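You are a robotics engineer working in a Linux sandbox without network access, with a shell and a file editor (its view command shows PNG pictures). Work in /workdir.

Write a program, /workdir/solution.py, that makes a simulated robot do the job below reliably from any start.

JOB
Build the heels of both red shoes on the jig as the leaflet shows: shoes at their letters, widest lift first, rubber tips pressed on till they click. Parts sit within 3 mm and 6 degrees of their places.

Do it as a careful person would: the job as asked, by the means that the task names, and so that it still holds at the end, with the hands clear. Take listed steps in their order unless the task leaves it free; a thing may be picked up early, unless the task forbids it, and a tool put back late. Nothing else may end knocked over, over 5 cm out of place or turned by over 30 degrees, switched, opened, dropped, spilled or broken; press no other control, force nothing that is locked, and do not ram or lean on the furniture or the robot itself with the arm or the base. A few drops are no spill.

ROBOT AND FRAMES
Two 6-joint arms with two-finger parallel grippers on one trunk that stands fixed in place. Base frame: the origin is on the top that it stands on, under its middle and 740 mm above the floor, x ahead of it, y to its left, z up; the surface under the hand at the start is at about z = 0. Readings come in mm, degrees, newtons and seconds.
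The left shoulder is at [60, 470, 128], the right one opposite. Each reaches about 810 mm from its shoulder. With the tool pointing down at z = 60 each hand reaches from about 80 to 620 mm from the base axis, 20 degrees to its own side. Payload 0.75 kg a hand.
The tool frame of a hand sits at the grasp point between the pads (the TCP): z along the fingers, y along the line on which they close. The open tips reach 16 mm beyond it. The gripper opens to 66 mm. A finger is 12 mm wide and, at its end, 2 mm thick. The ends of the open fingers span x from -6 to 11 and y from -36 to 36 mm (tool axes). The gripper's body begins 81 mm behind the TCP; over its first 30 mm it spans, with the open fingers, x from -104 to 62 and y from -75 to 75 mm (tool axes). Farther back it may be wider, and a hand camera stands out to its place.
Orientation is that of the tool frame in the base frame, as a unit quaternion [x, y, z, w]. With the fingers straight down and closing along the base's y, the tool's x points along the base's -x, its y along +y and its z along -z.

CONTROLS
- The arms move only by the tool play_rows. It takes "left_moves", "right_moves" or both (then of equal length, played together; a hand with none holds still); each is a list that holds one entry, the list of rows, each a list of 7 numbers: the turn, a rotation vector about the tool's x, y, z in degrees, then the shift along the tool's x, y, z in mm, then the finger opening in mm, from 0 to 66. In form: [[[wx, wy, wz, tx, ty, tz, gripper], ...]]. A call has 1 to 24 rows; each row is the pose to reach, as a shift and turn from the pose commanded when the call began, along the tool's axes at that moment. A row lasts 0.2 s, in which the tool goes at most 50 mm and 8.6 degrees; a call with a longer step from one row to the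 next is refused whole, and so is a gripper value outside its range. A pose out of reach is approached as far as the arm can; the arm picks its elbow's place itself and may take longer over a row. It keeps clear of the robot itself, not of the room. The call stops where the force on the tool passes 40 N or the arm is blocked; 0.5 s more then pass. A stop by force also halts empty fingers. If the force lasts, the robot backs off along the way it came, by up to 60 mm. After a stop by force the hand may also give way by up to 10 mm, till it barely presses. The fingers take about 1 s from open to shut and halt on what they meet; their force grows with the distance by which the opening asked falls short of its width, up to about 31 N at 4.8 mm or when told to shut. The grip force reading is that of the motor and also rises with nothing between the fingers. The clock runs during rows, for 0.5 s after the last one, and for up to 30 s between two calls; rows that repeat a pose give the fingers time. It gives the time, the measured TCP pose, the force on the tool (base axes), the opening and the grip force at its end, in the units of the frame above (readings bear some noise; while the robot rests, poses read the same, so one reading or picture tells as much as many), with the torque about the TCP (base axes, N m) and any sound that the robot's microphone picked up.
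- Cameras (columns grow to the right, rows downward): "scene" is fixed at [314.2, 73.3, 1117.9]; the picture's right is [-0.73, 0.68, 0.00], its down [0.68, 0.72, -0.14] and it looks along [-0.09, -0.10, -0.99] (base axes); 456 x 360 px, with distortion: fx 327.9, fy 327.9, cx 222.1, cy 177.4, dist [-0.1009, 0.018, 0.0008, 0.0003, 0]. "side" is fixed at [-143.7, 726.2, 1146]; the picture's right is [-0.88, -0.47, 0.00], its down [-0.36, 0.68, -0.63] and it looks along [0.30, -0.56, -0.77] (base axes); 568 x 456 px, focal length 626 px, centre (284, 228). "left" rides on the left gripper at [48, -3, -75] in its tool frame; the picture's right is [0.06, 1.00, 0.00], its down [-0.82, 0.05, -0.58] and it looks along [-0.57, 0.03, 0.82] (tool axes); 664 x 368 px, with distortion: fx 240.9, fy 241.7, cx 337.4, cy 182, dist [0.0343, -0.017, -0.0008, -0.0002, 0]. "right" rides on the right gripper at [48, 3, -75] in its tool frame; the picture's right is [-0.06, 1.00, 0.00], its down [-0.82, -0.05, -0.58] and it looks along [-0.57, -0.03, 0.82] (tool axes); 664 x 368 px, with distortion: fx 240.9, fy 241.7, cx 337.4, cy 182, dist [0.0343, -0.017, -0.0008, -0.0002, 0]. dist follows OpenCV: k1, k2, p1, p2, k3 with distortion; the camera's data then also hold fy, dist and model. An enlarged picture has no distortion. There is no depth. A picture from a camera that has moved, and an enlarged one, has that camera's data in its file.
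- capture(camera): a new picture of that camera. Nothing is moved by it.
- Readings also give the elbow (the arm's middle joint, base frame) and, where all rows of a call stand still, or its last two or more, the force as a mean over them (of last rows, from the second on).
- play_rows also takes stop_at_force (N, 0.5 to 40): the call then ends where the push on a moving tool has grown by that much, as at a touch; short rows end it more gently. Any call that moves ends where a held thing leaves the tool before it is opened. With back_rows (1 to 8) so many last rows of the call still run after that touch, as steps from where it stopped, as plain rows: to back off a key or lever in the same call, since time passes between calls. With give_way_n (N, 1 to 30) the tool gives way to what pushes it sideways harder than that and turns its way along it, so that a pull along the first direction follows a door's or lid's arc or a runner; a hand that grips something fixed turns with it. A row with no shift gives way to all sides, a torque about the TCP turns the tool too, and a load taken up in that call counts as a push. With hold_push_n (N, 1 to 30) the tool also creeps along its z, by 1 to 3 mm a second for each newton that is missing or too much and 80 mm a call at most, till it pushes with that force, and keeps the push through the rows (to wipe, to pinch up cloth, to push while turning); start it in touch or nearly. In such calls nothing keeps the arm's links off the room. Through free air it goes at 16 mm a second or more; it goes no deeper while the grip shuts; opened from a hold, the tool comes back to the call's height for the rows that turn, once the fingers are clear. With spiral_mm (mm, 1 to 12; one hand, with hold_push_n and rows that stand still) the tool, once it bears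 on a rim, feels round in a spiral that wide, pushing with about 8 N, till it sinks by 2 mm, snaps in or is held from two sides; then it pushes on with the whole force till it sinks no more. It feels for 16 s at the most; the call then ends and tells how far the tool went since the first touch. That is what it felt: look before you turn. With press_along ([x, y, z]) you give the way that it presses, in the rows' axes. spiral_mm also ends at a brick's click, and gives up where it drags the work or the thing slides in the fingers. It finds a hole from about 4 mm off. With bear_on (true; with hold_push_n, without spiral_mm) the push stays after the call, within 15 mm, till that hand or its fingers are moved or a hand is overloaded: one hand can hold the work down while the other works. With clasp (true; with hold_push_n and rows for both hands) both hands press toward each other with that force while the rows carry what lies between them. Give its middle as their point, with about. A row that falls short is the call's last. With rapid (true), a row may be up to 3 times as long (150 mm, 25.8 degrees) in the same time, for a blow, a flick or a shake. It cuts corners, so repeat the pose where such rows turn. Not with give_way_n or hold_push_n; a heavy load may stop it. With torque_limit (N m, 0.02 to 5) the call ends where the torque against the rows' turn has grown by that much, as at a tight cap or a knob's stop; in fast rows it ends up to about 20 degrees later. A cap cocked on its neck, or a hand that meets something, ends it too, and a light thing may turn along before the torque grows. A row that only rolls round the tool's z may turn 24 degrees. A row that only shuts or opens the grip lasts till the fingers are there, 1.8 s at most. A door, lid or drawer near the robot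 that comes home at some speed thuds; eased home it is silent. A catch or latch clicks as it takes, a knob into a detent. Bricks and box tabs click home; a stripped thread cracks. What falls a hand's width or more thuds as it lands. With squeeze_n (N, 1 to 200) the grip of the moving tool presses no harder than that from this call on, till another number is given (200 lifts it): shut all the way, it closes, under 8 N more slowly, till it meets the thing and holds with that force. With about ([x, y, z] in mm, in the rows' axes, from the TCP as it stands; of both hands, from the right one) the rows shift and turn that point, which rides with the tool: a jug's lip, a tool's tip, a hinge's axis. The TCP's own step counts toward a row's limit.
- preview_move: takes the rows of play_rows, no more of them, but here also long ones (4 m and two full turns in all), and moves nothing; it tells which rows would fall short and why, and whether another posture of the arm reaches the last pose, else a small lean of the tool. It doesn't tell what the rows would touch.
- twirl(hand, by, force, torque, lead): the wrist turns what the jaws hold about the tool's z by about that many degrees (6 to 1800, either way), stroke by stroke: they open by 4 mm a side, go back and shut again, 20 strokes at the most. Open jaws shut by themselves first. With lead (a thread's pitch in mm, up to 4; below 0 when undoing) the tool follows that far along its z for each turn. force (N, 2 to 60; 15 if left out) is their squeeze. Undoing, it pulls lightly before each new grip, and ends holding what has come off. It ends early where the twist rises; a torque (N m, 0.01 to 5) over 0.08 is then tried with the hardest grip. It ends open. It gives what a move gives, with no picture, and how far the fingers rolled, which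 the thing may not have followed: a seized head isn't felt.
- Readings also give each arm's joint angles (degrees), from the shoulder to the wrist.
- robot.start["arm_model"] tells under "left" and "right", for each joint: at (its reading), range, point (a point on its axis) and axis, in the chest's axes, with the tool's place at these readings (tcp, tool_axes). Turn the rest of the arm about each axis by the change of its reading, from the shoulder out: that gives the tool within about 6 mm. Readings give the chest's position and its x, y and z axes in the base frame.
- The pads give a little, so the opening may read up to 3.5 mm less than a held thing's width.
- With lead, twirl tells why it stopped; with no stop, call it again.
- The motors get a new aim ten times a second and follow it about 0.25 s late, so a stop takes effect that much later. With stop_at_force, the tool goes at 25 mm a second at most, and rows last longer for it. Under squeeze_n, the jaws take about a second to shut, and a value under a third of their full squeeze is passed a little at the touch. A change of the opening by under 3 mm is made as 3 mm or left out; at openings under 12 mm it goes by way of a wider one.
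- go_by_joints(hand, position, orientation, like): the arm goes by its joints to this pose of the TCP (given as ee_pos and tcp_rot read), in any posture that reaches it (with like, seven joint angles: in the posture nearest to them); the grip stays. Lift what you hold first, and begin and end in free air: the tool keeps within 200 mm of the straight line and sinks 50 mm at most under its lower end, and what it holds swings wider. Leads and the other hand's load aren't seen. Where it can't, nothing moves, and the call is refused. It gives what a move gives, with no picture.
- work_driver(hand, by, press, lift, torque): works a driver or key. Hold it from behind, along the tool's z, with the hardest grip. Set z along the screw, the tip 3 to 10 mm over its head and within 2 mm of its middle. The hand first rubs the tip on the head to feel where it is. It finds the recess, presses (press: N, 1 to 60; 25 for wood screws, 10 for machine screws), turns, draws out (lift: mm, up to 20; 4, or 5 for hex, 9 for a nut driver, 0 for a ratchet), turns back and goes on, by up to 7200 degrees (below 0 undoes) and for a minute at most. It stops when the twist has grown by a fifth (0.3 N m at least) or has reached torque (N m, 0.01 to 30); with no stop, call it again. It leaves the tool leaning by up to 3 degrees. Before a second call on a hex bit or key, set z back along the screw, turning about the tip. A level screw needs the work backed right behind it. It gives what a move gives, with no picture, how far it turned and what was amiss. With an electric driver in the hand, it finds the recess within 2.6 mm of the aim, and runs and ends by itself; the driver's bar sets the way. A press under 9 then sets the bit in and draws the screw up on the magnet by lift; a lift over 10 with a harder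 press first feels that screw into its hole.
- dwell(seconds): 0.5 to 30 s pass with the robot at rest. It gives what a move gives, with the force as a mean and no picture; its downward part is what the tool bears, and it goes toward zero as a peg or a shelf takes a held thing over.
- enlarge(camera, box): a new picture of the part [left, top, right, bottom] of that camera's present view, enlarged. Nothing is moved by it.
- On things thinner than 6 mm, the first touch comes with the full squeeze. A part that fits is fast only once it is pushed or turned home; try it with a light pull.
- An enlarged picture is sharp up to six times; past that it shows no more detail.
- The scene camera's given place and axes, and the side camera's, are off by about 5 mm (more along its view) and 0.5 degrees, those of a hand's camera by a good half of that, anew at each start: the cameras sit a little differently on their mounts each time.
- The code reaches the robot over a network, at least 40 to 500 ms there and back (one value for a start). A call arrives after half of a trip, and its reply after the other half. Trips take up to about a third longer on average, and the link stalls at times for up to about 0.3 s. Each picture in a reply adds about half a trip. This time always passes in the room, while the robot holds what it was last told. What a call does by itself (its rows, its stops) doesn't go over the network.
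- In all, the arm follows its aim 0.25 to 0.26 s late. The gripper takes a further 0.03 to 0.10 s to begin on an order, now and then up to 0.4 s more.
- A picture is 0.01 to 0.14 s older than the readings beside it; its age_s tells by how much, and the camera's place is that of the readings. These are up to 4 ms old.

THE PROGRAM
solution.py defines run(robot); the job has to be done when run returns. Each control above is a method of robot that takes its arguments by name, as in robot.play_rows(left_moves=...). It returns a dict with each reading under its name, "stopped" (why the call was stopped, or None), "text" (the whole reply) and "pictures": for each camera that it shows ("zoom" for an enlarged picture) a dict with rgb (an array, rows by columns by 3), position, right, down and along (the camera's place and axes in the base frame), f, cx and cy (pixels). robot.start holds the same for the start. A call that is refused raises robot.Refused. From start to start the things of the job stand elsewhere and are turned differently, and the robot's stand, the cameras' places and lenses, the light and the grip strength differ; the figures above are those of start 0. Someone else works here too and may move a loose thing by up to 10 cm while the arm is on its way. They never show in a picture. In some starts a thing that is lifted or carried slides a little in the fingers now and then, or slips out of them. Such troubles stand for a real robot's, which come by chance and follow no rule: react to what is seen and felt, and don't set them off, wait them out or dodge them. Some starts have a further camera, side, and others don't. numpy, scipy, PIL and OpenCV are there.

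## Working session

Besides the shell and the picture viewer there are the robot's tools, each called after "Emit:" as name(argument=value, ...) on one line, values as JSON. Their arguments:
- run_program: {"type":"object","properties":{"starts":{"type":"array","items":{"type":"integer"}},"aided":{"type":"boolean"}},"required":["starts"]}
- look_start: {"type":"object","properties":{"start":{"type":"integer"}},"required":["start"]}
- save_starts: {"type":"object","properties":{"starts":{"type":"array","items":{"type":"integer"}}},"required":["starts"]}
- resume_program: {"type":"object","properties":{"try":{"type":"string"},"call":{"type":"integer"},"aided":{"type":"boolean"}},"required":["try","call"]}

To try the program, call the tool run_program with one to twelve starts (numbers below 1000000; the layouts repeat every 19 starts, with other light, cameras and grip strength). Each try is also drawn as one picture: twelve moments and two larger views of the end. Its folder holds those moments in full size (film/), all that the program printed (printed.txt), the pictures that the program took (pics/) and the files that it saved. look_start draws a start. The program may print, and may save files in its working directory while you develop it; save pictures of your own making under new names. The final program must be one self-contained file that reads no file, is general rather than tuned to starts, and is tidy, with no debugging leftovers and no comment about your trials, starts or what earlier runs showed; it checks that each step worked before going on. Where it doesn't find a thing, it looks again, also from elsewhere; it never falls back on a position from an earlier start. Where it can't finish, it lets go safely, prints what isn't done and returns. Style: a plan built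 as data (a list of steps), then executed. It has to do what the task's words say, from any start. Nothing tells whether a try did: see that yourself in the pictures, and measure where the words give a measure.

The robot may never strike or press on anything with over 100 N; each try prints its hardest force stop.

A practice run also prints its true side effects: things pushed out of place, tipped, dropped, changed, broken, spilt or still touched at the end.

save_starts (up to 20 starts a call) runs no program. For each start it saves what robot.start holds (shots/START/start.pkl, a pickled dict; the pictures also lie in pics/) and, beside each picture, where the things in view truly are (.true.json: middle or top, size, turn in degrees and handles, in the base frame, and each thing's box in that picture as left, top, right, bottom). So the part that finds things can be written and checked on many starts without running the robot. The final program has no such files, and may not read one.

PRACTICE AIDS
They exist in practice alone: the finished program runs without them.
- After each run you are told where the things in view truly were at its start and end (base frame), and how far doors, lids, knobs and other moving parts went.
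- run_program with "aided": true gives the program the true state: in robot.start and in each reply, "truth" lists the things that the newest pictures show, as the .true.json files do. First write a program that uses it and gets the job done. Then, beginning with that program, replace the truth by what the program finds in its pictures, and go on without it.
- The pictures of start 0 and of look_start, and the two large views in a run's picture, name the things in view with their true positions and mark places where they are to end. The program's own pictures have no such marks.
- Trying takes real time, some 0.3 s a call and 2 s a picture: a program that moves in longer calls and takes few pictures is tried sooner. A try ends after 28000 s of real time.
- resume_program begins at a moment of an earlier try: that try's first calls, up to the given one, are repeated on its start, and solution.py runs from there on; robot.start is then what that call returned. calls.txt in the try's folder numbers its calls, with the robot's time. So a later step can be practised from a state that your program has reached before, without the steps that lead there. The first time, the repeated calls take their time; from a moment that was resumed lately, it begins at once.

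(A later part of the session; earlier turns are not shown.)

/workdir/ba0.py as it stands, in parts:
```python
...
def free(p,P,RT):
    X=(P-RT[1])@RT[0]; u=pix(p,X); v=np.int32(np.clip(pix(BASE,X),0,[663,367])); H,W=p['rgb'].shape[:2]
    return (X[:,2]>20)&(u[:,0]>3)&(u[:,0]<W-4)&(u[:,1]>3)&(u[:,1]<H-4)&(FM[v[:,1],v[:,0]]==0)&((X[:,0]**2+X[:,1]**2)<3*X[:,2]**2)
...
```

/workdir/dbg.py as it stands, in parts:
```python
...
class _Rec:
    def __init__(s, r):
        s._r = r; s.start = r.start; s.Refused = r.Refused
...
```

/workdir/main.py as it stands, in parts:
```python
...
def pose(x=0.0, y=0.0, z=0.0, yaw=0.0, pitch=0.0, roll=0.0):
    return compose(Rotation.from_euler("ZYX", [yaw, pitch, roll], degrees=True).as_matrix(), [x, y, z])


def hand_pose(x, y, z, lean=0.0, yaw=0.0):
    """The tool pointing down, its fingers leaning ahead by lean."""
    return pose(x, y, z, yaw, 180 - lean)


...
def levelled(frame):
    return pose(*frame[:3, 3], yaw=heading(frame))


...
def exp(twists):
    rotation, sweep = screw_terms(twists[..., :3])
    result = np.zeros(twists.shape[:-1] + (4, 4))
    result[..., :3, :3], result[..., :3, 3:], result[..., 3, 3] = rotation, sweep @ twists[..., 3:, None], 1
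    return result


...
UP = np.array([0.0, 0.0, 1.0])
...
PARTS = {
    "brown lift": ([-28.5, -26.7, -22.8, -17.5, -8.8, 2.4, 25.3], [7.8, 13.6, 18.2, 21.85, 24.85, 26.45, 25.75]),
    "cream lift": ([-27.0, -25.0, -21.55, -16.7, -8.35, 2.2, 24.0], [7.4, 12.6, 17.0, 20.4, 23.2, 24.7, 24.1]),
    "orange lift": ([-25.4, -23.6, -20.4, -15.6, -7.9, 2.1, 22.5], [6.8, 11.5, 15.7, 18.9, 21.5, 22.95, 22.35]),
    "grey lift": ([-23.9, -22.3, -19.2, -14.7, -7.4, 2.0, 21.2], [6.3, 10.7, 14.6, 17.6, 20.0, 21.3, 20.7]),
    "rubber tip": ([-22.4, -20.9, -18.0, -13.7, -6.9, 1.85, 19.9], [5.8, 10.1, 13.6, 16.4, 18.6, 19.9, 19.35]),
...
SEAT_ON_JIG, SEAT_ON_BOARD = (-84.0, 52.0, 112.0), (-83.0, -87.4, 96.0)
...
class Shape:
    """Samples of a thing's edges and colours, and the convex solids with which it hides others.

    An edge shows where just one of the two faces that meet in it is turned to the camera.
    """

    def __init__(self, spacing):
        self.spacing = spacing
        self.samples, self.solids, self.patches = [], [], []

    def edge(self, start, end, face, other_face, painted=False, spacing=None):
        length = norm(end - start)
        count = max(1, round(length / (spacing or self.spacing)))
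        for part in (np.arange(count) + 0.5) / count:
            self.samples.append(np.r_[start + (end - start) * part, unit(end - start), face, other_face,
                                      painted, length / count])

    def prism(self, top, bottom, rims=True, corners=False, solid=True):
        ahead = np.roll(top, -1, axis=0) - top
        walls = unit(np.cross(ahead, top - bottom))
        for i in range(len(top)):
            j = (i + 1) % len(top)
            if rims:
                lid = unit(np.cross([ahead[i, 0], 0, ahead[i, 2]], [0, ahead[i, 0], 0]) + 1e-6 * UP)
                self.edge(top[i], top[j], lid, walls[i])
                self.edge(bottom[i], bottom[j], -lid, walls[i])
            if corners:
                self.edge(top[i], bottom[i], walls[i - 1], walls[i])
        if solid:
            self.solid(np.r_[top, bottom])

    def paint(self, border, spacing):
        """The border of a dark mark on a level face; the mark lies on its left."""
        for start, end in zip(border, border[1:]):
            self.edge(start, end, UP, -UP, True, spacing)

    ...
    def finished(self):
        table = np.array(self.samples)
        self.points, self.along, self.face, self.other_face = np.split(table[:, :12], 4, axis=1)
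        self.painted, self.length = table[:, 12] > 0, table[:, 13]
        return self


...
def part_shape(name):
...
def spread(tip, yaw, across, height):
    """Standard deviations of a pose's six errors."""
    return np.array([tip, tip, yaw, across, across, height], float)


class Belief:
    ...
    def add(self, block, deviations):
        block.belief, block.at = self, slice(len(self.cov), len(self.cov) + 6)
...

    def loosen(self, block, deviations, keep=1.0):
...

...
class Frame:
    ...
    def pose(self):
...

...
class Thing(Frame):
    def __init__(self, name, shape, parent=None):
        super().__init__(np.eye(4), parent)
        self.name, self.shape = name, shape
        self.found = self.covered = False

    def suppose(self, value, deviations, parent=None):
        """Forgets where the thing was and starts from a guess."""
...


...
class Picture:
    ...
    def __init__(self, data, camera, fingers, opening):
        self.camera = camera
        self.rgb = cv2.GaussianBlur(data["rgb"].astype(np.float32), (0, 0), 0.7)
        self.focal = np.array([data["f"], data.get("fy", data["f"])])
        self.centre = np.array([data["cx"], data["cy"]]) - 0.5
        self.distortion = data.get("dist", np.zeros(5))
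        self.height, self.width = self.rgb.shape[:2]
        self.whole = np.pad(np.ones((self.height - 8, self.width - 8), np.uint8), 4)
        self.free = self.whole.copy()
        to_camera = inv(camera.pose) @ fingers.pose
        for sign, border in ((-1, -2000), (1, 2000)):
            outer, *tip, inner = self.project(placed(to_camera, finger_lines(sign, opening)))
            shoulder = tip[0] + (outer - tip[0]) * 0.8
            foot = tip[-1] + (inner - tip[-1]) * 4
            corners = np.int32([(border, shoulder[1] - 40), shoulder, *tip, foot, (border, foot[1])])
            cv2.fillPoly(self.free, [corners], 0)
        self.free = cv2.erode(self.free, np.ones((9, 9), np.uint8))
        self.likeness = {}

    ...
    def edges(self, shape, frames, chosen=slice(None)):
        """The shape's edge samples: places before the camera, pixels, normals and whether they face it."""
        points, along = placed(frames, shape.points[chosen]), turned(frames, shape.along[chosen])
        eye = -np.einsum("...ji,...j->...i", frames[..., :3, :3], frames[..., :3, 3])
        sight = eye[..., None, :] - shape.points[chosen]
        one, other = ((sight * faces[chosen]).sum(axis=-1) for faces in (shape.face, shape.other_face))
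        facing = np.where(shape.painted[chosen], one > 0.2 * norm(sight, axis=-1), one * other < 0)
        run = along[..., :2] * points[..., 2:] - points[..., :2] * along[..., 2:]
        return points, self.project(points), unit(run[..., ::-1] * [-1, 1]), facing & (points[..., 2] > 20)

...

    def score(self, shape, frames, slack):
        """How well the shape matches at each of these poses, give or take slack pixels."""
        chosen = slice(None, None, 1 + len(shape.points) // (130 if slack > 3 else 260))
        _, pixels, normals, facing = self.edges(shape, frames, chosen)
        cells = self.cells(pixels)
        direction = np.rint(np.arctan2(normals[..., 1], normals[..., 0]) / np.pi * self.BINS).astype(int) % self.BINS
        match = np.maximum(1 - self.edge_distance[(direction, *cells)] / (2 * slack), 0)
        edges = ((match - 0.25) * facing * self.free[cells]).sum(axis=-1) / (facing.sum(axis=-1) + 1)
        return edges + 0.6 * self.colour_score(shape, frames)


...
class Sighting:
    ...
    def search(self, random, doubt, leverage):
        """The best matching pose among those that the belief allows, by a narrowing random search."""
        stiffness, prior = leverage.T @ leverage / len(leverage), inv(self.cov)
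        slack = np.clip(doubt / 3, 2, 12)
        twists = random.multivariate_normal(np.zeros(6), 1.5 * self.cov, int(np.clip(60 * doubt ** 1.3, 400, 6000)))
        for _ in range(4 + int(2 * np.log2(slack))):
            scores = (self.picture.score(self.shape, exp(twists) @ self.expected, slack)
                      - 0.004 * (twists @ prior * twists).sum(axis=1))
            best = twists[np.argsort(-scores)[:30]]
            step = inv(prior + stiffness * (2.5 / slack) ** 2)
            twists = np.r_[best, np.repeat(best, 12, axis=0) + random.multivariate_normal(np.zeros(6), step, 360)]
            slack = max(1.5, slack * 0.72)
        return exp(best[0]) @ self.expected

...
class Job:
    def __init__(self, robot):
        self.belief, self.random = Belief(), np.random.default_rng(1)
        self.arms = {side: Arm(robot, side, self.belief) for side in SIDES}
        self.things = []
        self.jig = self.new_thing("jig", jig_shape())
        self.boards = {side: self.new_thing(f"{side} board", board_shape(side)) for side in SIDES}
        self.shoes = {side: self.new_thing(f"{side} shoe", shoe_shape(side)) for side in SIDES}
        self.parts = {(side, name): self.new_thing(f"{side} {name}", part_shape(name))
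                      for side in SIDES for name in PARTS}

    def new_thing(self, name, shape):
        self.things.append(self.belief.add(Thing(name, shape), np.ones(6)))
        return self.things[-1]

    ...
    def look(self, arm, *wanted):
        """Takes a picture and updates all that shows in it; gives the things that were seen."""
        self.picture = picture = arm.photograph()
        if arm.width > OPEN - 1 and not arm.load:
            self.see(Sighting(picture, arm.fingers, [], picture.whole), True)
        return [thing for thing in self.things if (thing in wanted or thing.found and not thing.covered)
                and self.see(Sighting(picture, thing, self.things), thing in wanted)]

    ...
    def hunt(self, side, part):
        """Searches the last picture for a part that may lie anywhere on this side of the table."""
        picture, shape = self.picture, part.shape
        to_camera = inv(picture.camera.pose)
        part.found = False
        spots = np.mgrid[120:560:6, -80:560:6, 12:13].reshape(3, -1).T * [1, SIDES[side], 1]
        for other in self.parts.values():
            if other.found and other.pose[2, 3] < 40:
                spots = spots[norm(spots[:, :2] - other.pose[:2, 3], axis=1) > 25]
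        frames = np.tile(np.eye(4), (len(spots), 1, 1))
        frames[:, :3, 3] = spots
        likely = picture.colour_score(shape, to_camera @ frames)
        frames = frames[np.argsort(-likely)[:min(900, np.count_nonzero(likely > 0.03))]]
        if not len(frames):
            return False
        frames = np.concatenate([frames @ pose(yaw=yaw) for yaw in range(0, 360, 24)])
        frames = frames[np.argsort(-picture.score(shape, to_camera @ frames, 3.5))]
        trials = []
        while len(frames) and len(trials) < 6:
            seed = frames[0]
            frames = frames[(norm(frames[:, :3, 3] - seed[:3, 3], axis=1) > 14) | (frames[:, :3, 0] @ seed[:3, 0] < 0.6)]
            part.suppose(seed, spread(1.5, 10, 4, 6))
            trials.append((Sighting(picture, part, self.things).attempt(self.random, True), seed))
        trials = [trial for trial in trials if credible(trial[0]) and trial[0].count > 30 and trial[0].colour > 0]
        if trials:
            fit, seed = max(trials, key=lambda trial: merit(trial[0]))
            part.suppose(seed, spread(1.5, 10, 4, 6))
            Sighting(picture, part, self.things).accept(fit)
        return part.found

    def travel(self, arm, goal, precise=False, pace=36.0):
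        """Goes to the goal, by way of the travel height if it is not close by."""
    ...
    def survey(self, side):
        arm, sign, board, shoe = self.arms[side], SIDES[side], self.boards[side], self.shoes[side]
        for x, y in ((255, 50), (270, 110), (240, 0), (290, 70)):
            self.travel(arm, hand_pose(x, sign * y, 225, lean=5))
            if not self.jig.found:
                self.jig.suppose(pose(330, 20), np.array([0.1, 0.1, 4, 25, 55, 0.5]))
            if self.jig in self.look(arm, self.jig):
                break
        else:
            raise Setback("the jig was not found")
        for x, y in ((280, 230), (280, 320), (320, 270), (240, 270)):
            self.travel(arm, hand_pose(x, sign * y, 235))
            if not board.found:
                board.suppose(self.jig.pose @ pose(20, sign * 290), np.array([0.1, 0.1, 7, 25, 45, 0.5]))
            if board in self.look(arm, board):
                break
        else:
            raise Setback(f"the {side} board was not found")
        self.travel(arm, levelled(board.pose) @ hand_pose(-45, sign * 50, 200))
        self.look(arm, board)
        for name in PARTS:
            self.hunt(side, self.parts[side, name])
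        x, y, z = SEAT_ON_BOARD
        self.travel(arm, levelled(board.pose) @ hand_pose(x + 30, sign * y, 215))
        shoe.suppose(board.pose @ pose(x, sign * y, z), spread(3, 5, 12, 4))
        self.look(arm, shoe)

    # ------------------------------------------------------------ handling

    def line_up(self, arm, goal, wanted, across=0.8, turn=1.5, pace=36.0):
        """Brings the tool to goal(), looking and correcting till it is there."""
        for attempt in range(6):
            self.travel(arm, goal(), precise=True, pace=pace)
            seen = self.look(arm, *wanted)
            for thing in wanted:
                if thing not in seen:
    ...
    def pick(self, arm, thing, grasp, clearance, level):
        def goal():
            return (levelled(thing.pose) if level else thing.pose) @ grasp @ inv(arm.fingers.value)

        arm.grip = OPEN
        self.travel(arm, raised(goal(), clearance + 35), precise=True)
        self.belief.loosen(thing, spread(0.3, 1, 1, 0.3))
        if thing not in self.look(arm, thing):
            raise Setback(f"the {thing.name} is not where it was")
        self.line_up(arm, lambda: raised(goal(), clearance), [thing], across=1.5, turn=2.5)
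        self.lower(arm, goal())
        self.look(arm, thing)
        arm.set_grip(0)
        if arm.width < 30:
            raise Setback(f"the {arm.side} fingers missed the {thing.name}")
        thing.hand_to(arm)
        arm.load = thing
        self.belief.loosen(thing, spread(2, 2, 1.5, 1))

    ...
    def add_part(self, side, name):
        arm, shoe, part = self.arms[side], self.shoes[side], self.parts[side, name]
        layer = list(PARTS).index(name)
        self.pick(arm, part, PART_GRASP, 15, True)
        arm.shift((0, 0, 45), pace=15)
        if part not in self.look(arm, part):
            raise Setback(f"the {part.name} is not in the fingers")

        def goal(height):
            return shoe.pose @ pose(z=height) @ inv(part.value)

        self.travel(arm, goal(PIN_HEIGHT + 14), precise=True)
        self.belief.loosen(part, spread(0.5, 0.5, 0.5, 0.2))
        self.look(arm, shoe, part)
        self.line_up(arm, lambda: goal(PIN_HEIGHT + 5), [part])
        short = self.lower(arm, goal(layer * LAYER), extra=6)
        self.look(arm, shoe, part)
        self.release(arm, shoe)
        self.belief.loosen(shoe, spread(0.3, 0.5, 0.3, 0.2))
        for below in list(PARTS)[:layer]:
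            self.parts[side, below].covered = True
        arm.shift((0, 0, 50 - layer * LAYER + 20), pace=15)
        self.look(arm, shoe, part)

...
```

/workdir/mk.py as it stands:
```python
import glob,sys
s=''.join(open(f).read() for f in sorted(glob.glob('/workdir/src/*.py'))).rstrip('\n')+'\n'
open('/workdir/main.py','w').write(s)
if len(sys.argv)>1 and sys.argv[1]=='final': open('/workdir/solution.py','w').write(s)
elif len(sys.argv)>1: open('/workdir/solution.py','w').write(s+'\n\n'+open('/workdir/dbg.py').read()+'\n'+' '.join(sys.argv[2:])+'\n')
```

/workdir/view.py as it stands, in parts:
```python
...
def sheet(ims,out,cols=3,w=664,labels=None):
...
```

Emit:
run_program(starts=[0], aided=true)

```text
start 0: the program ran to its end; ended at 46 s after 19 calls; force stops 0; side effects: none; picture: runs/008_start0/film.png
truly, at the start (base frame, mm): heeling jig middle [330.0, -25.0, 59.0], turned -90.0 degrees; left red shoe middle [342.0, 175.0, 73.0], turned 0.0 degrees; brown heel lift middle [339.0, 275.0, 20.0], turned 1.0 degrees; cream heel lift middle [254.0, 274.0, 20.0], turned 1.0 degrees; orange heel lift middle [424.0, 275.0, 20.0], turned 1.0 degrees; grey heel lift middle [339.0, 357.0, 20.0], turned 1.0 degrees; right red shoe middle [346.0, -217.0, 73.0], turned 1.0 degrees; brown heel lift middle [432.0, -397.0, 20.0], turned 1.0 degrees; cream heel lift middle [347.0, -398.0, 20.0], turned 1.0 degrees; orange heel lift middle [261.0, -317.0, 20.0], turned 1.0 degrees; grey heel lift middle [346.0, -316.0, 20.0], turned 1.0 degrees; rubber heel tip middle [424.0, 357.0, 20.0], turned 1.0 degrees; rubber heel tip middle [262.0, -399.0, 20.0], turned 1.0 degrees; right heel parts board middle [347.0, -304.0, 51.0],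 turned -89.0 degrees; left heel parts board middle [341.0, 263.0, 51.0], turned -89.0 degrees; leaflet middle [611.0, 11.0, 133.0], turned -85.0 degrees
truly, at the end (base frame, mm): heeling jig middle [330.0, -25.0, 59.0], turned -90.0 degrees; left red shoe middle [342.0, 175.0, 73.0], turned 0.0 degrees; brown heel lift middle [339.0, 275.0, 20.0], turned 1.0 degrees; cream heel lift middle [254.0, 274.0, 20.0], turned 1.0 degrees; orange heel lift middle [424.0, 275.0, 20.0], turned 1.0 degrees; grey heel lift middle [339.0, 357.0, 20.0], turned 1.0 degrees; right red shoe middle [346.0, -217.0, 73.0], turned 1.0 degrees; brown heel lift middle [432.0, -397.0, 20.0], turned 1.0 degrees; cream heel lift middle [347.0, -398.0, 20.0], turned 1.0 degrees; orange heel lift middle [261.0, -317.0, 20.0], turned 1.0 degrees; grey heel lift middle [346.0, -316.0, 20.0], turned 1.0 degrees; rubber heel tip middle [424.0, 357.0, 20.0], turned 1.0 degrees; rubber heel tip middle [262.0, -399.0, 20.0], turned 1.0 degrees; right heel parts board middle [347.0, -304.0, 51.0], turned -89.0 degrees; left heel parts board middle [341.0, 263.0, 51.0], turned -89.0 degrees; duster middle [264.0, 505.0, 19.0], its own corners [[333.0, 550.0, 1.0], [312.0, 476.0, 18.0], [174.0, 454.0, 1.0], [177.0, 536.0, 11.0]], 24% lying open
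```

```bash
cd /workdir; cat > v.py <<'E'
import sys,glob,cv2
from view import sheet
# v.py RUN cols width n n n...
d=sys.argv[1] if '/' in sys.argv[1] else glob.glob(f'/workdir/runs/{sys.argv[1]}*')[0]
f=lambda n:glob.glob(d+'/**/v%03d.jpg'%n,recursive=True)[0]
N=[int(a) for a in sys.argv[4:]]
sheet([cv2.imread(f(n))[:,:,::-1] for n in N],'/workdir/tmp/a.png',int(sys.argv[2]),int(sys.argv[3]),N)
E
ls runs/008_start0 runs/008_start0/*/ | head -50; cat $(find runs/008_start0 -name trace.txt) | cut -c1-200; python v.py 008 2 900 0 1 2 3 4 5 6 7
```

```text
runs/008_start0:
calls.txt
film
film.png
pics
printed.txt
rec.pkl
solution.py
trace.txt
v000.jpg
v001.jpg
v002.jpg
v003.jpg
v004.jpg
v005.jpg
v006.jpg
v007.jpg

runs/008_start0/film/:
00_0s.png
01_7s.png
02_7s.png
03_14s.png
04_24s.png
05_24s.png
06_30s.png
07_30s.png
08_36s.png
09_46s.png
10_46s.png
11_46s.png

runs/008_start0/pics/:
000_left.json
000_left.png
000_right.json
000_right.png
000_scene.json
000_scene.png
000_side.json
000_side.png
005_left.json
005_left.png
007_left.json
007_left.png
010_left.json
010_left.png
013_left.json
013_left.png
017_right.json
STEP clear the left hand call 0
  play left 11  t3 [290.5 330.  240.7] ypr[ 0.2  0.1 -0.6] trail [0.5 0.  0.7] F [ 2.7 -2.   2.8] w 66.0 
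STEP clear the right hand call 1
  play right 5  t5 [ 291.7 -330.2  240.1] ypr[-0.2 -0.1  0. ] trail [ 1.7 -0.2  0.1] F [3.4 1.7 3. ] w 66.0 
STEP find the things on the left call 2
  play left 10  t7 [254.4  53.1 226.3] ypr[-0.1 -5.   0. ] trail [-0.6  3.1  1.3] F [-2.1  8.6 -4.2] w 66.0 
PIC 0 left call 4 tool [254.1  52.9 226.6] ypr[-0.1 -5.  -0.1] cpu 0
    - left fingers n64 sup0.19 sur6 col0.00
    + jig n209 sup0.90 sur4 col0.52 in room [323.8 -34.   -0. ] ypr[ 0.8 -0.   0. ] sd [ 0.1  0.1  2.5 13.7  9.2  0.5]
  play left 8  t11 [278.2 226.7 235.1] ypr[ 0.1  0.  -0.6] trail [-1.8 -3.4 -0. ] F [ 3.7 -3.8  2.5] w 66.0 
PIC 1 left call 6 tool [278.1 227.  235.4] ypr[ 0.   0.  -0.6] cpu 1
    - left fingers n64 sup0.42 sur3 col0.00
    + left board n50 sup0.70 sur0 col0.27 in room [337.7 253.7  -0. ] ypr[ 0.1 -0.   0. ] sd [0.1 0.1 1.6 6.8 8.3 0.5]
  play left 5  t14 [292.  300.9 200.4] ypr[ 0.3 -0.  -0.8] trail [-0.8 -2.8  0.1] F [ 2.4 -3.4  2.3] w 66.0 
PIC 2 left call 8 tool [291.8 301.1 200.4] ypr[ 0.2  0.1 -0.8] cpu 3
    - left fingers n64 sup0.48 sur3 col0.00
    + left board n61 sup0.79 sur1 col0.24 in room [338.  254.1  -0. ] ypr[ 0.1 -0.  -0. ] sd [0.1 0.1 1.5 6.5 7.9 0.5]
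    - left brown lift n71 sup0.45 sur1 col0.55
    - left brown lift n71 sup0.46 sur2 col0.52
    - left brown lift n71 sup0.41 sur1 col0.46
    - left brown lift n71 sup0.44 sur3 col0.54
    - left brown lift n71 sup0.41 sur5 col0.46
    + left brown lift n71 sup0.94 sur1 col0.51 in room [341.3 267.8  14.3] ypr[ 0.2 -0.8  0.4] sd [1.1 1.2 1.1 3.2 3.5 1.6]
 == hunt True
    left cream lift no fit
    left cream lift no fit
    - left cream lift n65 sup0.31 sur4 col0.36
    - left cream lift n64 sup0.31 sur7 col0.40
    - left cream lift n64 sup0.23 sur1 col0.50
    + left cream lift n44 sup0.95 sur1 col0.21 in room [256.5 267.6  15.2] ypr[ 1.1 -0.5  0.1] sd [1.4 1.2 1.  2.5 2.4 1.7]
 == hunt True
    - left orange lift n61 sup0.48 sur1 col0.63
    - left orange lift n61 sup0.48 sur0 col0.63
    - left orange lift n61 sup0.44 sur10 col0.64
    - left orange lift n61 sup0.46 sur16 col0.62
    + left orange lift n61 sup0.97 sur1 col0.67 in room [429.5 268.8  13.3] ypr[ 0.1  0.2 -0.5] sd [1.2 1.1 1.4 2.4 2.8 2.3]
 == hunt True
    - left grey lift n58 sup0.45 sur1 col0.72
    - left grey lift n58 sup0.38 sur1 col0.65
    - left grey lift n57 sup0.44 sur1 col0.75
    - left grey lift n44 sup0.34 sur1 col0.58
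    + left grey lift n57 sup0.79 sur3 col0.75 in room [346.  353.2   4.2] ypr[-0.1  0.7 -0. ] sd [1.4 1.4 1.2 2.  1.9 2.1]
 == hunt True
    - left rubber tip n37 sup0.46 sur0 col0.68
    + left rubber tip n37 sup1.00 sur0 col0.75 in room [426.8 351.4  14.4] ypr[ 1.6 -0.3  0.5] sd [1.2 1.1 1.3 2.1 2.1 2.2]
 == hunt True
  play left 6  t24 [287.9 170.5 216. ] ypr[ 0.5  0.2 -0.2] trail [-0.7  2.8  0.8] F [-2.9  4.5 -2.4] w 66.0 
PIC 3 left call 10 tool [288.  170.  216.4] ypr[ 0.6  0.3 -0.3] cpu 11
    + left shoe n130 sup0.77 sur0 col0.52 in room [257.7 167.7  96.5] ypr[0.4 0.  0.2] sd [0.3 0.3 0.6 2.2 1.6 0.8]
    - left grey lift n40 sup0.33 sur3 col0.70
  play left 7  t27 [291.1 329.8 239.9] ypr[-0.1 -0.2 -0.8] trail [ 0.8 -0.2 -0.2] F [ 3.7 -3.4  2.2] w 66.0 
STEP find the things on the right call 11
  play right 10  t30 [254.9 -52.6 223.6] ypr[ 0.  -5.3 -1. ] trail [-0.1 -2.6 -1.4] F [-2.6 -6.9 -2.1] w 66.0 
PIC 4 right call 13 tool [255.4 -52.4 223.6] ypr[ 0.1 -5.3 -0.9] cpu 12
    + jig n171 sup0.83 sur1 col0.39 in room [328.8 -32.2   0. ] ypr[-0.3 -0.   0. ] sd [0.1 0.1 0.5 3.3 1.6 0.5]
  play right 7  t33 [ 278.5 -226.6  234.2] ypr[-0.2 -0.5 -0.4] trail [-1.7  3.3 -0.8] F [3.7 4.9 2.5] w 66.0 
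PIC 5 right call 15 tool [ 278.5 -226.6  233.7] ypr[-0.1 -0.3 -0.4] cpu 13
    + jig n114 sup0.82 sur15 col0.28 in room [329.8 -31.1  -0. ] ypr[-0.2 -0.   0. ] sd [0.1 0.1 0.3 2.4 1.5 0.4]
    + right board n56 sup0.79 sur4 col0.31 in room [ 344.9 -314.5    0.1] ypr[0.2 0.  0. ] sd [0.1 0.1 0.3 3.8 1.6 0.5]
  play right 6  t36 [ 302.  -363.8  200.7] ypr[ 0.4  0.  -0.1] trail [1.6 0.1 1.1] F [3.9 2.7 1.8] w 66.0 
PIC 6 right call 17 tool [ 302.  -363.7  200.3] ypr[ 0.5  0.1 -0.1] cpu 14
    + right board n60 sup0.78 sur2 col0.22 in room [ 346.5 -313.9    0.1] ypr[0.4 0.  0. ] sd [0.1 0.1 0.3 3.  1.5 0.5]
    - right brown lift n71 sup0.45 sur2 col0.49
    - right brown lift n71 sup0.39 sur1 col0.52
    - right brown lift n71 sup0.42 sur11 col0.49
    - right brown lift n71 sup0.45 sur8 col0.55
    + right brown lift n71 sup0.93 sur3 col0.44 in room [ 433.8 -406.4   17.2] ypr[ 0.1  0.5 -0. ] sd [1.  0.9 0.8 2.6 1.6 1.7]
 == hunt True
    - right cream lift n64 sup0.47 sur2 col0.48
    - right cream lift n65 sup0.49 sur3 col0.47
    + right cream lift n65 sup0.95 sur1 col0.45 in room [ 348.9 -407.7   15.7] ypr[ 0.6 -1.   0.4] sd [1.2 1.2 0.7 2.2 1.3 1.3]
 == hunt True
    - right orange lift n54 sup0.35 sur5 col0.51
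    - right orange lift n43 sup0.37 sur2 col0.45
    right orange lift no fit
    - right orange lift n30 sup0.47 sur17 col0.56
    + right orange lift n35 sup0.94 sur1 col0.18 in room [ 262.8 -323.8    9.6] ypr[ 0.7 -0.3  0.6] sd [1.4 1.3 0.6 1.8 1.3 1.8]
 == hunt True
    - right grey lift n58 sup0.43 sur1 col0.55
    - right grey lift n57 sup0.47 sur2 col0.60
    - right grey lift n57 sup0.16 sur2 col0.45
    - right grey lift n57 sup0.25 sur1 col0.56
    + right grey lift n57 sup0.95 sur3 col0.61 in room [ 346.5 -324.9   20.4] ypr[ 0.8 -0.   0.1] sd [1.3 1.3 0.9 1.7 1.2 1.5]
 == hunt True
    right rubber tip no fit
    - right rubber tip n19 sup0.42 sur1 col0.60
    right rubber tip no fit
    right rubber tip no fit
 == hunt False
  play right 6  t46 [ 293.6 -229.8  212.6] ypr[ 0.4 -0.2 -0.6] trail [-1.2 -4.  -1.9] F [-3.1 -4.4 -3.5] w 66.0 
PIC 7 right call 19 tool [ 294.  -229.2  212.5] ypr[ 0.5 -0.1 -0.6] cpu 22
    + right shoe n137 sup0.90 sur0 col0.53 in room [ 264.8 -226.8   96.4] ypr[ 0.8 -0.3  0.1] sd [0.2 0.2 0.2 1.5 1.1 0.6]
    - right orange lift n56 sup0.41 sur11 col0.60
    + right grey lift n48 sup0.67 sur3 col0.61 in room [ 347.1 -324.7   18.6] ypr[ 0.9 -0.5  0.7] sd [1.2 1.1 0.8 1.6 1.2 1. ]
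left bias [-1.5 -0.2 -0.5  4.6 -0.4 -1.6] mount [ 0.2  0.  -0.1  1.6  1.1 -0.5] fingers [ 0.1  0.   0.   0.  -0.1  0.1] stand [-0.   0.   0.   0.2  0.3 -0.1] lag [0. 0. 0. 0. 0. 0.]
right bias [-0.7  0.2 -0.2 -1.7  1.8 -2.8] mount [ 0.1 -0.1 -0.  -0.7 -0.4  2.1] fingers [-0.1 -0.  -0.  -0.  -0.2 -0.3] stand [ 0.1 -0.  -0.   0.3 -2.4  1.4] lag [0. 0. 0. 0. 0. 0.]
```

View /workdir/tmp/a.png

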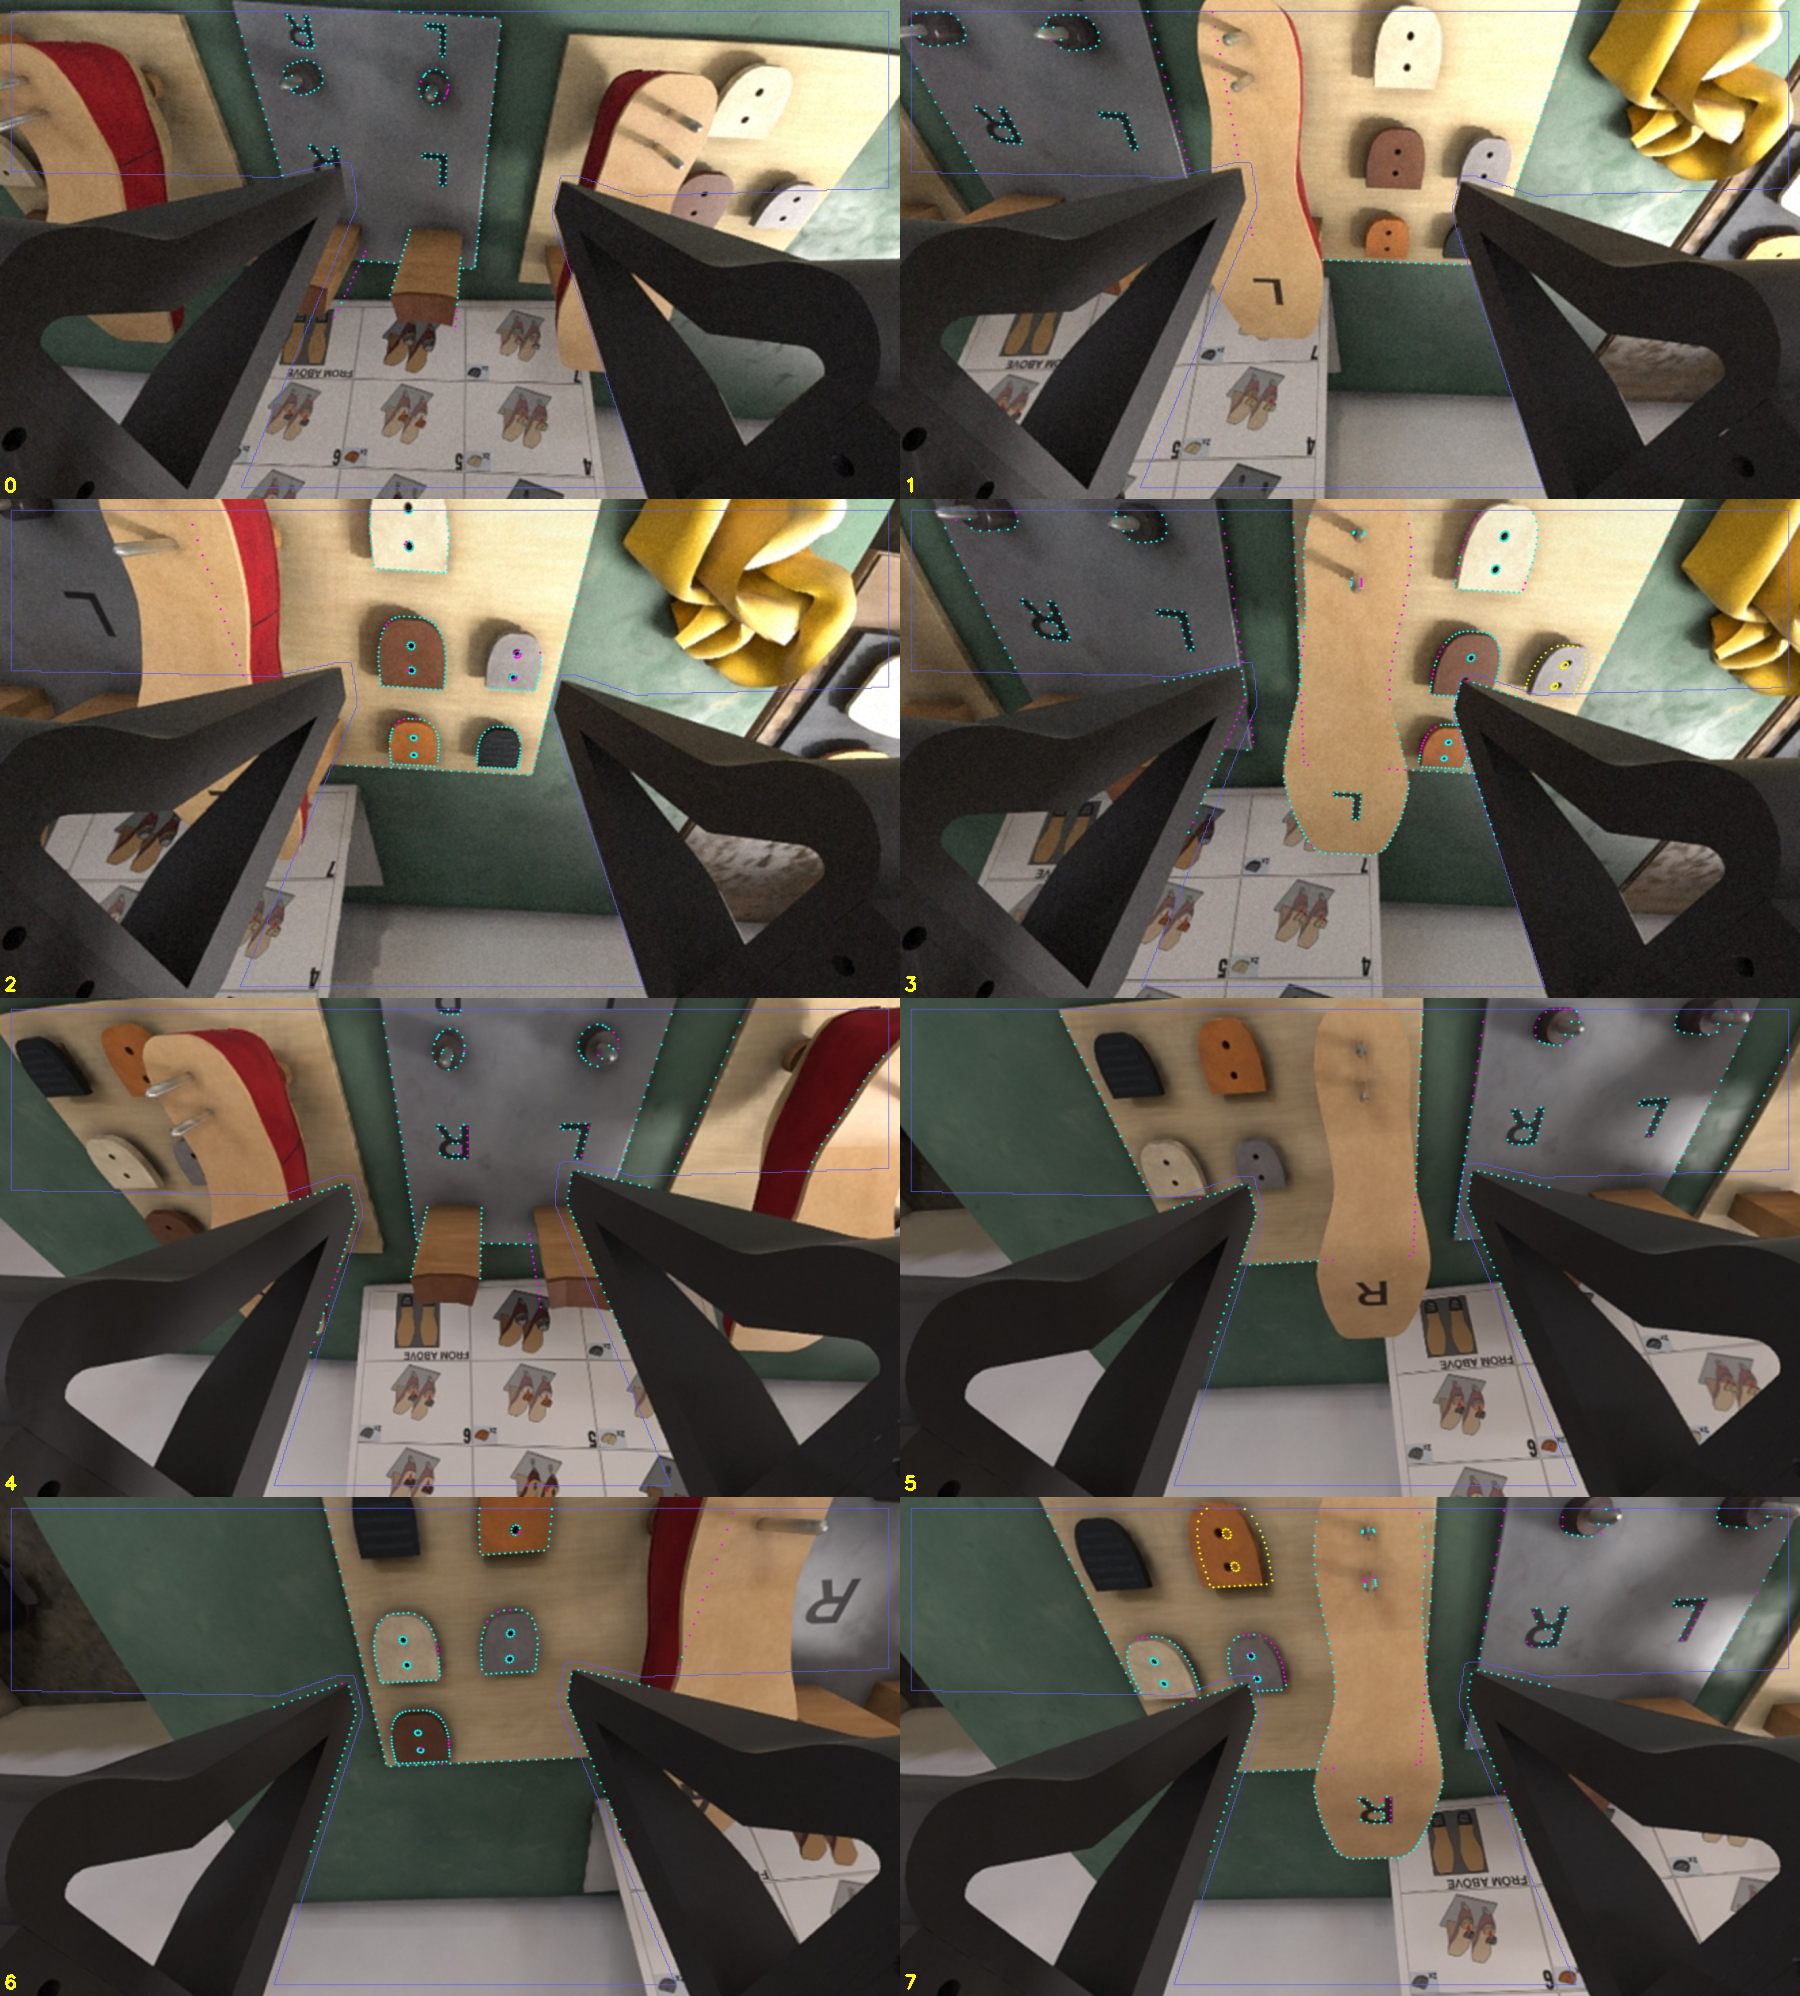

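```bash
cd /workdir; cat > ed.py <<'E'
import glob
def sub(a,b,n=1):
    hits=[(f,open(f).read()) for f in sorted(glob.glob('/workdir/src/*.py'))+['/workdir/dbg.py']]
    hits=[(f,s) for f,s in hits if a in s]
    assert sum(s.count(a) for f,s in hits)==n,(a[:80],[(f,s.count(a)) for f,s in hits])
    for f,s in hits: open(f,'w').write(s.replace(a,b))
def swap(start,end,b):
    "replace from start marker up to (not including) end marker"
    hits=[(f,open(f).read()) for f in sorted(glob.glob('/workdir/src/*.py'))]
    hits=[(f,s) for f,s in hits if start in s]; assert len(hits)==1 and hits[0][1].count(start)==1,start
    f,s=hits[0]; i=s.index(start); j=s.index(end,i+len(start)) if end else len(s); open(f,'w').write(s[:i]+b+s[j:])
E
python - <<'E'
from ed import *
sub("(outer - tip[0]) * 0.8","(outer - tip[0]) * 1.8")
sub("def score(self, shape, frames, slack):","def score(self, shape, frames, slack, mask):")
sub("facing * self.free[cells]).sum","facing * mask[cells]).sum")
sub("exp(twists) @ self.expected, slack)","exp(twists) @ self.expected, slack, self.mask)")
sub("to_camera @ frames, 3.5)","to_camera @ frames, 3.5, picture.free)")
# creases
sub('''    An edge shows where just one of the two faces that meet in it is turned to the camera.
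''','''    An edge shows where just one of the two faces that meet in it is turned to the camera. A top
    rim also shows as a crease where the wall under it looks wide enough.
''')
sub("def edge(self, start, end, face, other_face, painted=False, spacing=None):","def edge(self, start, end, face, other_face, painted=False, wall=0.0, spacing=None):")
sub("painted, length / count])","painted, wall, length / count])")
sub("self.edge(top[i], top[j], lid, walls[i])","self.edge(top[i], top[j], lid, walls[i], wall=norm(top[i] - bottom[i]))")
sub("self.edge(start, end, UP, -UP, True, spacing)","self.edge(start, end, UP, -UP, painted=True, spacing=spacing)")
sub("self.painted, self.length = table[:, 12] > 0, table[:, 13]","self.painted, self.wall, self.length = table[:, 12] > 0, table[:, 13], table[:, 14]")
sub('''        one, other = ((sight * faces[chosen]).sum(axis=-1) for faces in (shape.face, shape.other_face))
        facing = np.where(shape.painted[chosen], one > 0.2 * norm(sight, axis=-1), one * other < 0)
''','''        sight /= (sight * sight).sum(axis=-1, keepdims=True) ** 0.5
        one, other = ((sight * faces[chosen]).sum(axis=-1) for faces in (shape.face, shape.other_face))
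        crease = (one > 0) & (other * shape.wall[chosen] * self.focal[0] > 2.2 * points[..., 2])
        facing = np.where(shape.painted[chosen], one > 0.2, (one * other < 0) | crease)
''')
sub("if (thing in wanted or thing.found and not thing.covered)","if (thing in wanted or thing.found and thing.landmark)")
sub("""    def __init__(self, name, shape, parent=None):
        super().__init__(np.eye(4), parent)
        self.name, self.shape = name, shape
        self.found = self.covered = False""","""    def __init__(self, name, shape, parent=None, landmark=False):
        super().__init__(np.eye(4), parent)
        self.name, self.shape, self.landmark, self.found = name, shape, landmark, False""")
sub("""    def new_thing(self, name, shape):
        self.things.append(self.belief.add(Thing(name, shape), np.ones(6)))""","""    def new_thing(self, name, shape, landmark=True):
        self.things.append(self.belief.add(Thing(name, shape, landmark=landmark), np.ones(6)))""")
sub("part_shape(name))\n","part_shape(name), False)\n")
sub("""        for below in list(PARTS)[:layer]:
            self.parts[side, below].covered = True
""","")
swap("        self.travel(arm, levelled(board.pose) @ hand_pose(-45","    # ------------------------------------------------------------ handling",'''        x, y, z = SEAT_ON_BOARD
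        self.travel(arm, levelled(board.pose) @ hand_pose(x + 5, sign * (y + 25), 225))
        shoe.suppose(board.pose @ pose(x, sign * y, z), spread(3, 5, 12, 4))
        self.look(arm, shoe)
        self.travel(arm, levelled(board.pose) @ hand_pose(-75, sign * 55, 190))
        self.look(arm, board)
        for name in PARTS:
            self.hunt(side, self.parts[side, name])

''')
sub("self.belief.loosen(thing, spread(0.3, 1, 1, 0.3))","self.belief.loosen(thing, spread(1, 2, 3, 3))")
sub("(255, 50), (270, 110), (240, 0), (290, 70)","(235, 50), (260, 110), (220, 0), (280, 70)")
sub("(280, 230), (280, 320), (320, 270), (240, 270)","(245, 280), (280, 340), (300, 230), (220, 220)")
E
python mk.py dev "_D['stop']='brown lift on the right'"; python -c "import solution"
```

```text
(no output)
```

Emit:
run_program(starts=[0], aided=true)

```text
start 0: the program ran to its end; ended at 106 s after 50 calls; force stops 0; side effects: none; picture: runs/009_start0/film.png
truly, at the start (base frame, mm): heeling jig middle [330.0, -25.0, 59.0], turned -90.0 degrees; left red shoe middle [342.0, 175.0, 73.0], turned 0.0 degrees; brown heel lift middle [339.0, 275.0, 20.0], turned 1.0 degrees; cream heel lift middle [254.0, 274.0, 20.0], turned 1.0 degrees; orange heel lift middle [424.0, 275.0, 20.0], turned 1.0 degrees; grey heel lift middle [339.0, 357.0, 20.0], turned 1.0 degrees; right red shoe middle [346.0, -217.0, 73.0], turned 1.0 degrees; brown heel lift middle [432.0, -397.0, 20.0], turned 1.0 degrees; cream heel lift middle [347.0, -398.0, 20.0], turned 1.0 degrees; orange heel lift middle [261.0, -317.0, 20.0], turned 1.0 degrees; grey heel lift middle [346.0, -316.0, 20.0], turned 1.0 degrees; rubber heel tip middle [424.0, 357.0, 20.0], turned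 1.0 degrees; rubber heel tip middle [262.0, -399.0, 20.0], turned 1.0 degrees; right heel parts board middle [347.0, -304.0, 51.0], turned -89.0 degrees; left heel parts board middle [341.0, 263.0, 51.0], turned -89.0 degrees; leaflet middle [611.0, 11.0, 133.0], turned -85.0 degrees
truly, at the end (base frame, mm): heeling jig middle [330.0, -25.0, 59.0], turned -90.0 degrees; left red shoe middle [330.0, 27.0, 89.0], turned 0.0 degrees; brown heel lift middle [337.0, 279.0, 20.0], turned -1.0 degrees; cream heel lift middle [252.0, 281.0, 20.0], turned -1.0 degrees; orange heel lift middle [422.0, 278.0, 20.0], turned -1.0 degrees; grey heel lift middle [338.0, 361.0, 20.0], turned -1.0 degrees; right red shoe middle [332.0, -226.0, 83.0], turned 1.0 degrees; brown heel lift middle [431.0, -400.0, 20.0], turned 2.0 degrees; cream heel lift middle [346.0, -403.0, 20.0], turned 2.0 degrees; orange heel lift middle [258.0, -324.0, 20.0], turned 2.0 degrees; grey heel lift middle [343.0, -321.0, 20.0], turned 2.0 degrees; rubber heel tip middle [423.0, 360.0, 20.0], turned -1.0 degrees; rubber heel tip middle [261.0, -407.0, 20.0], turned 2.0 degrees; left heel parts board middle [338.0, 267.0, 51.0], turned -91.0 degrees; right heel parts board middle [344.0, -310.0, 51.0], turned -88.0 degrees; duster middle [264.0, 505.0, 19.0], its own corners [[333.0, 550.0, 1.0], [312.0, 476.0, 18.0], [174.0, 454.0, 1.0], [177.0, 536.0, 11.0]], 24% lying open
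not done: set the right shoe on the jig - the right shoe is not where it was
```

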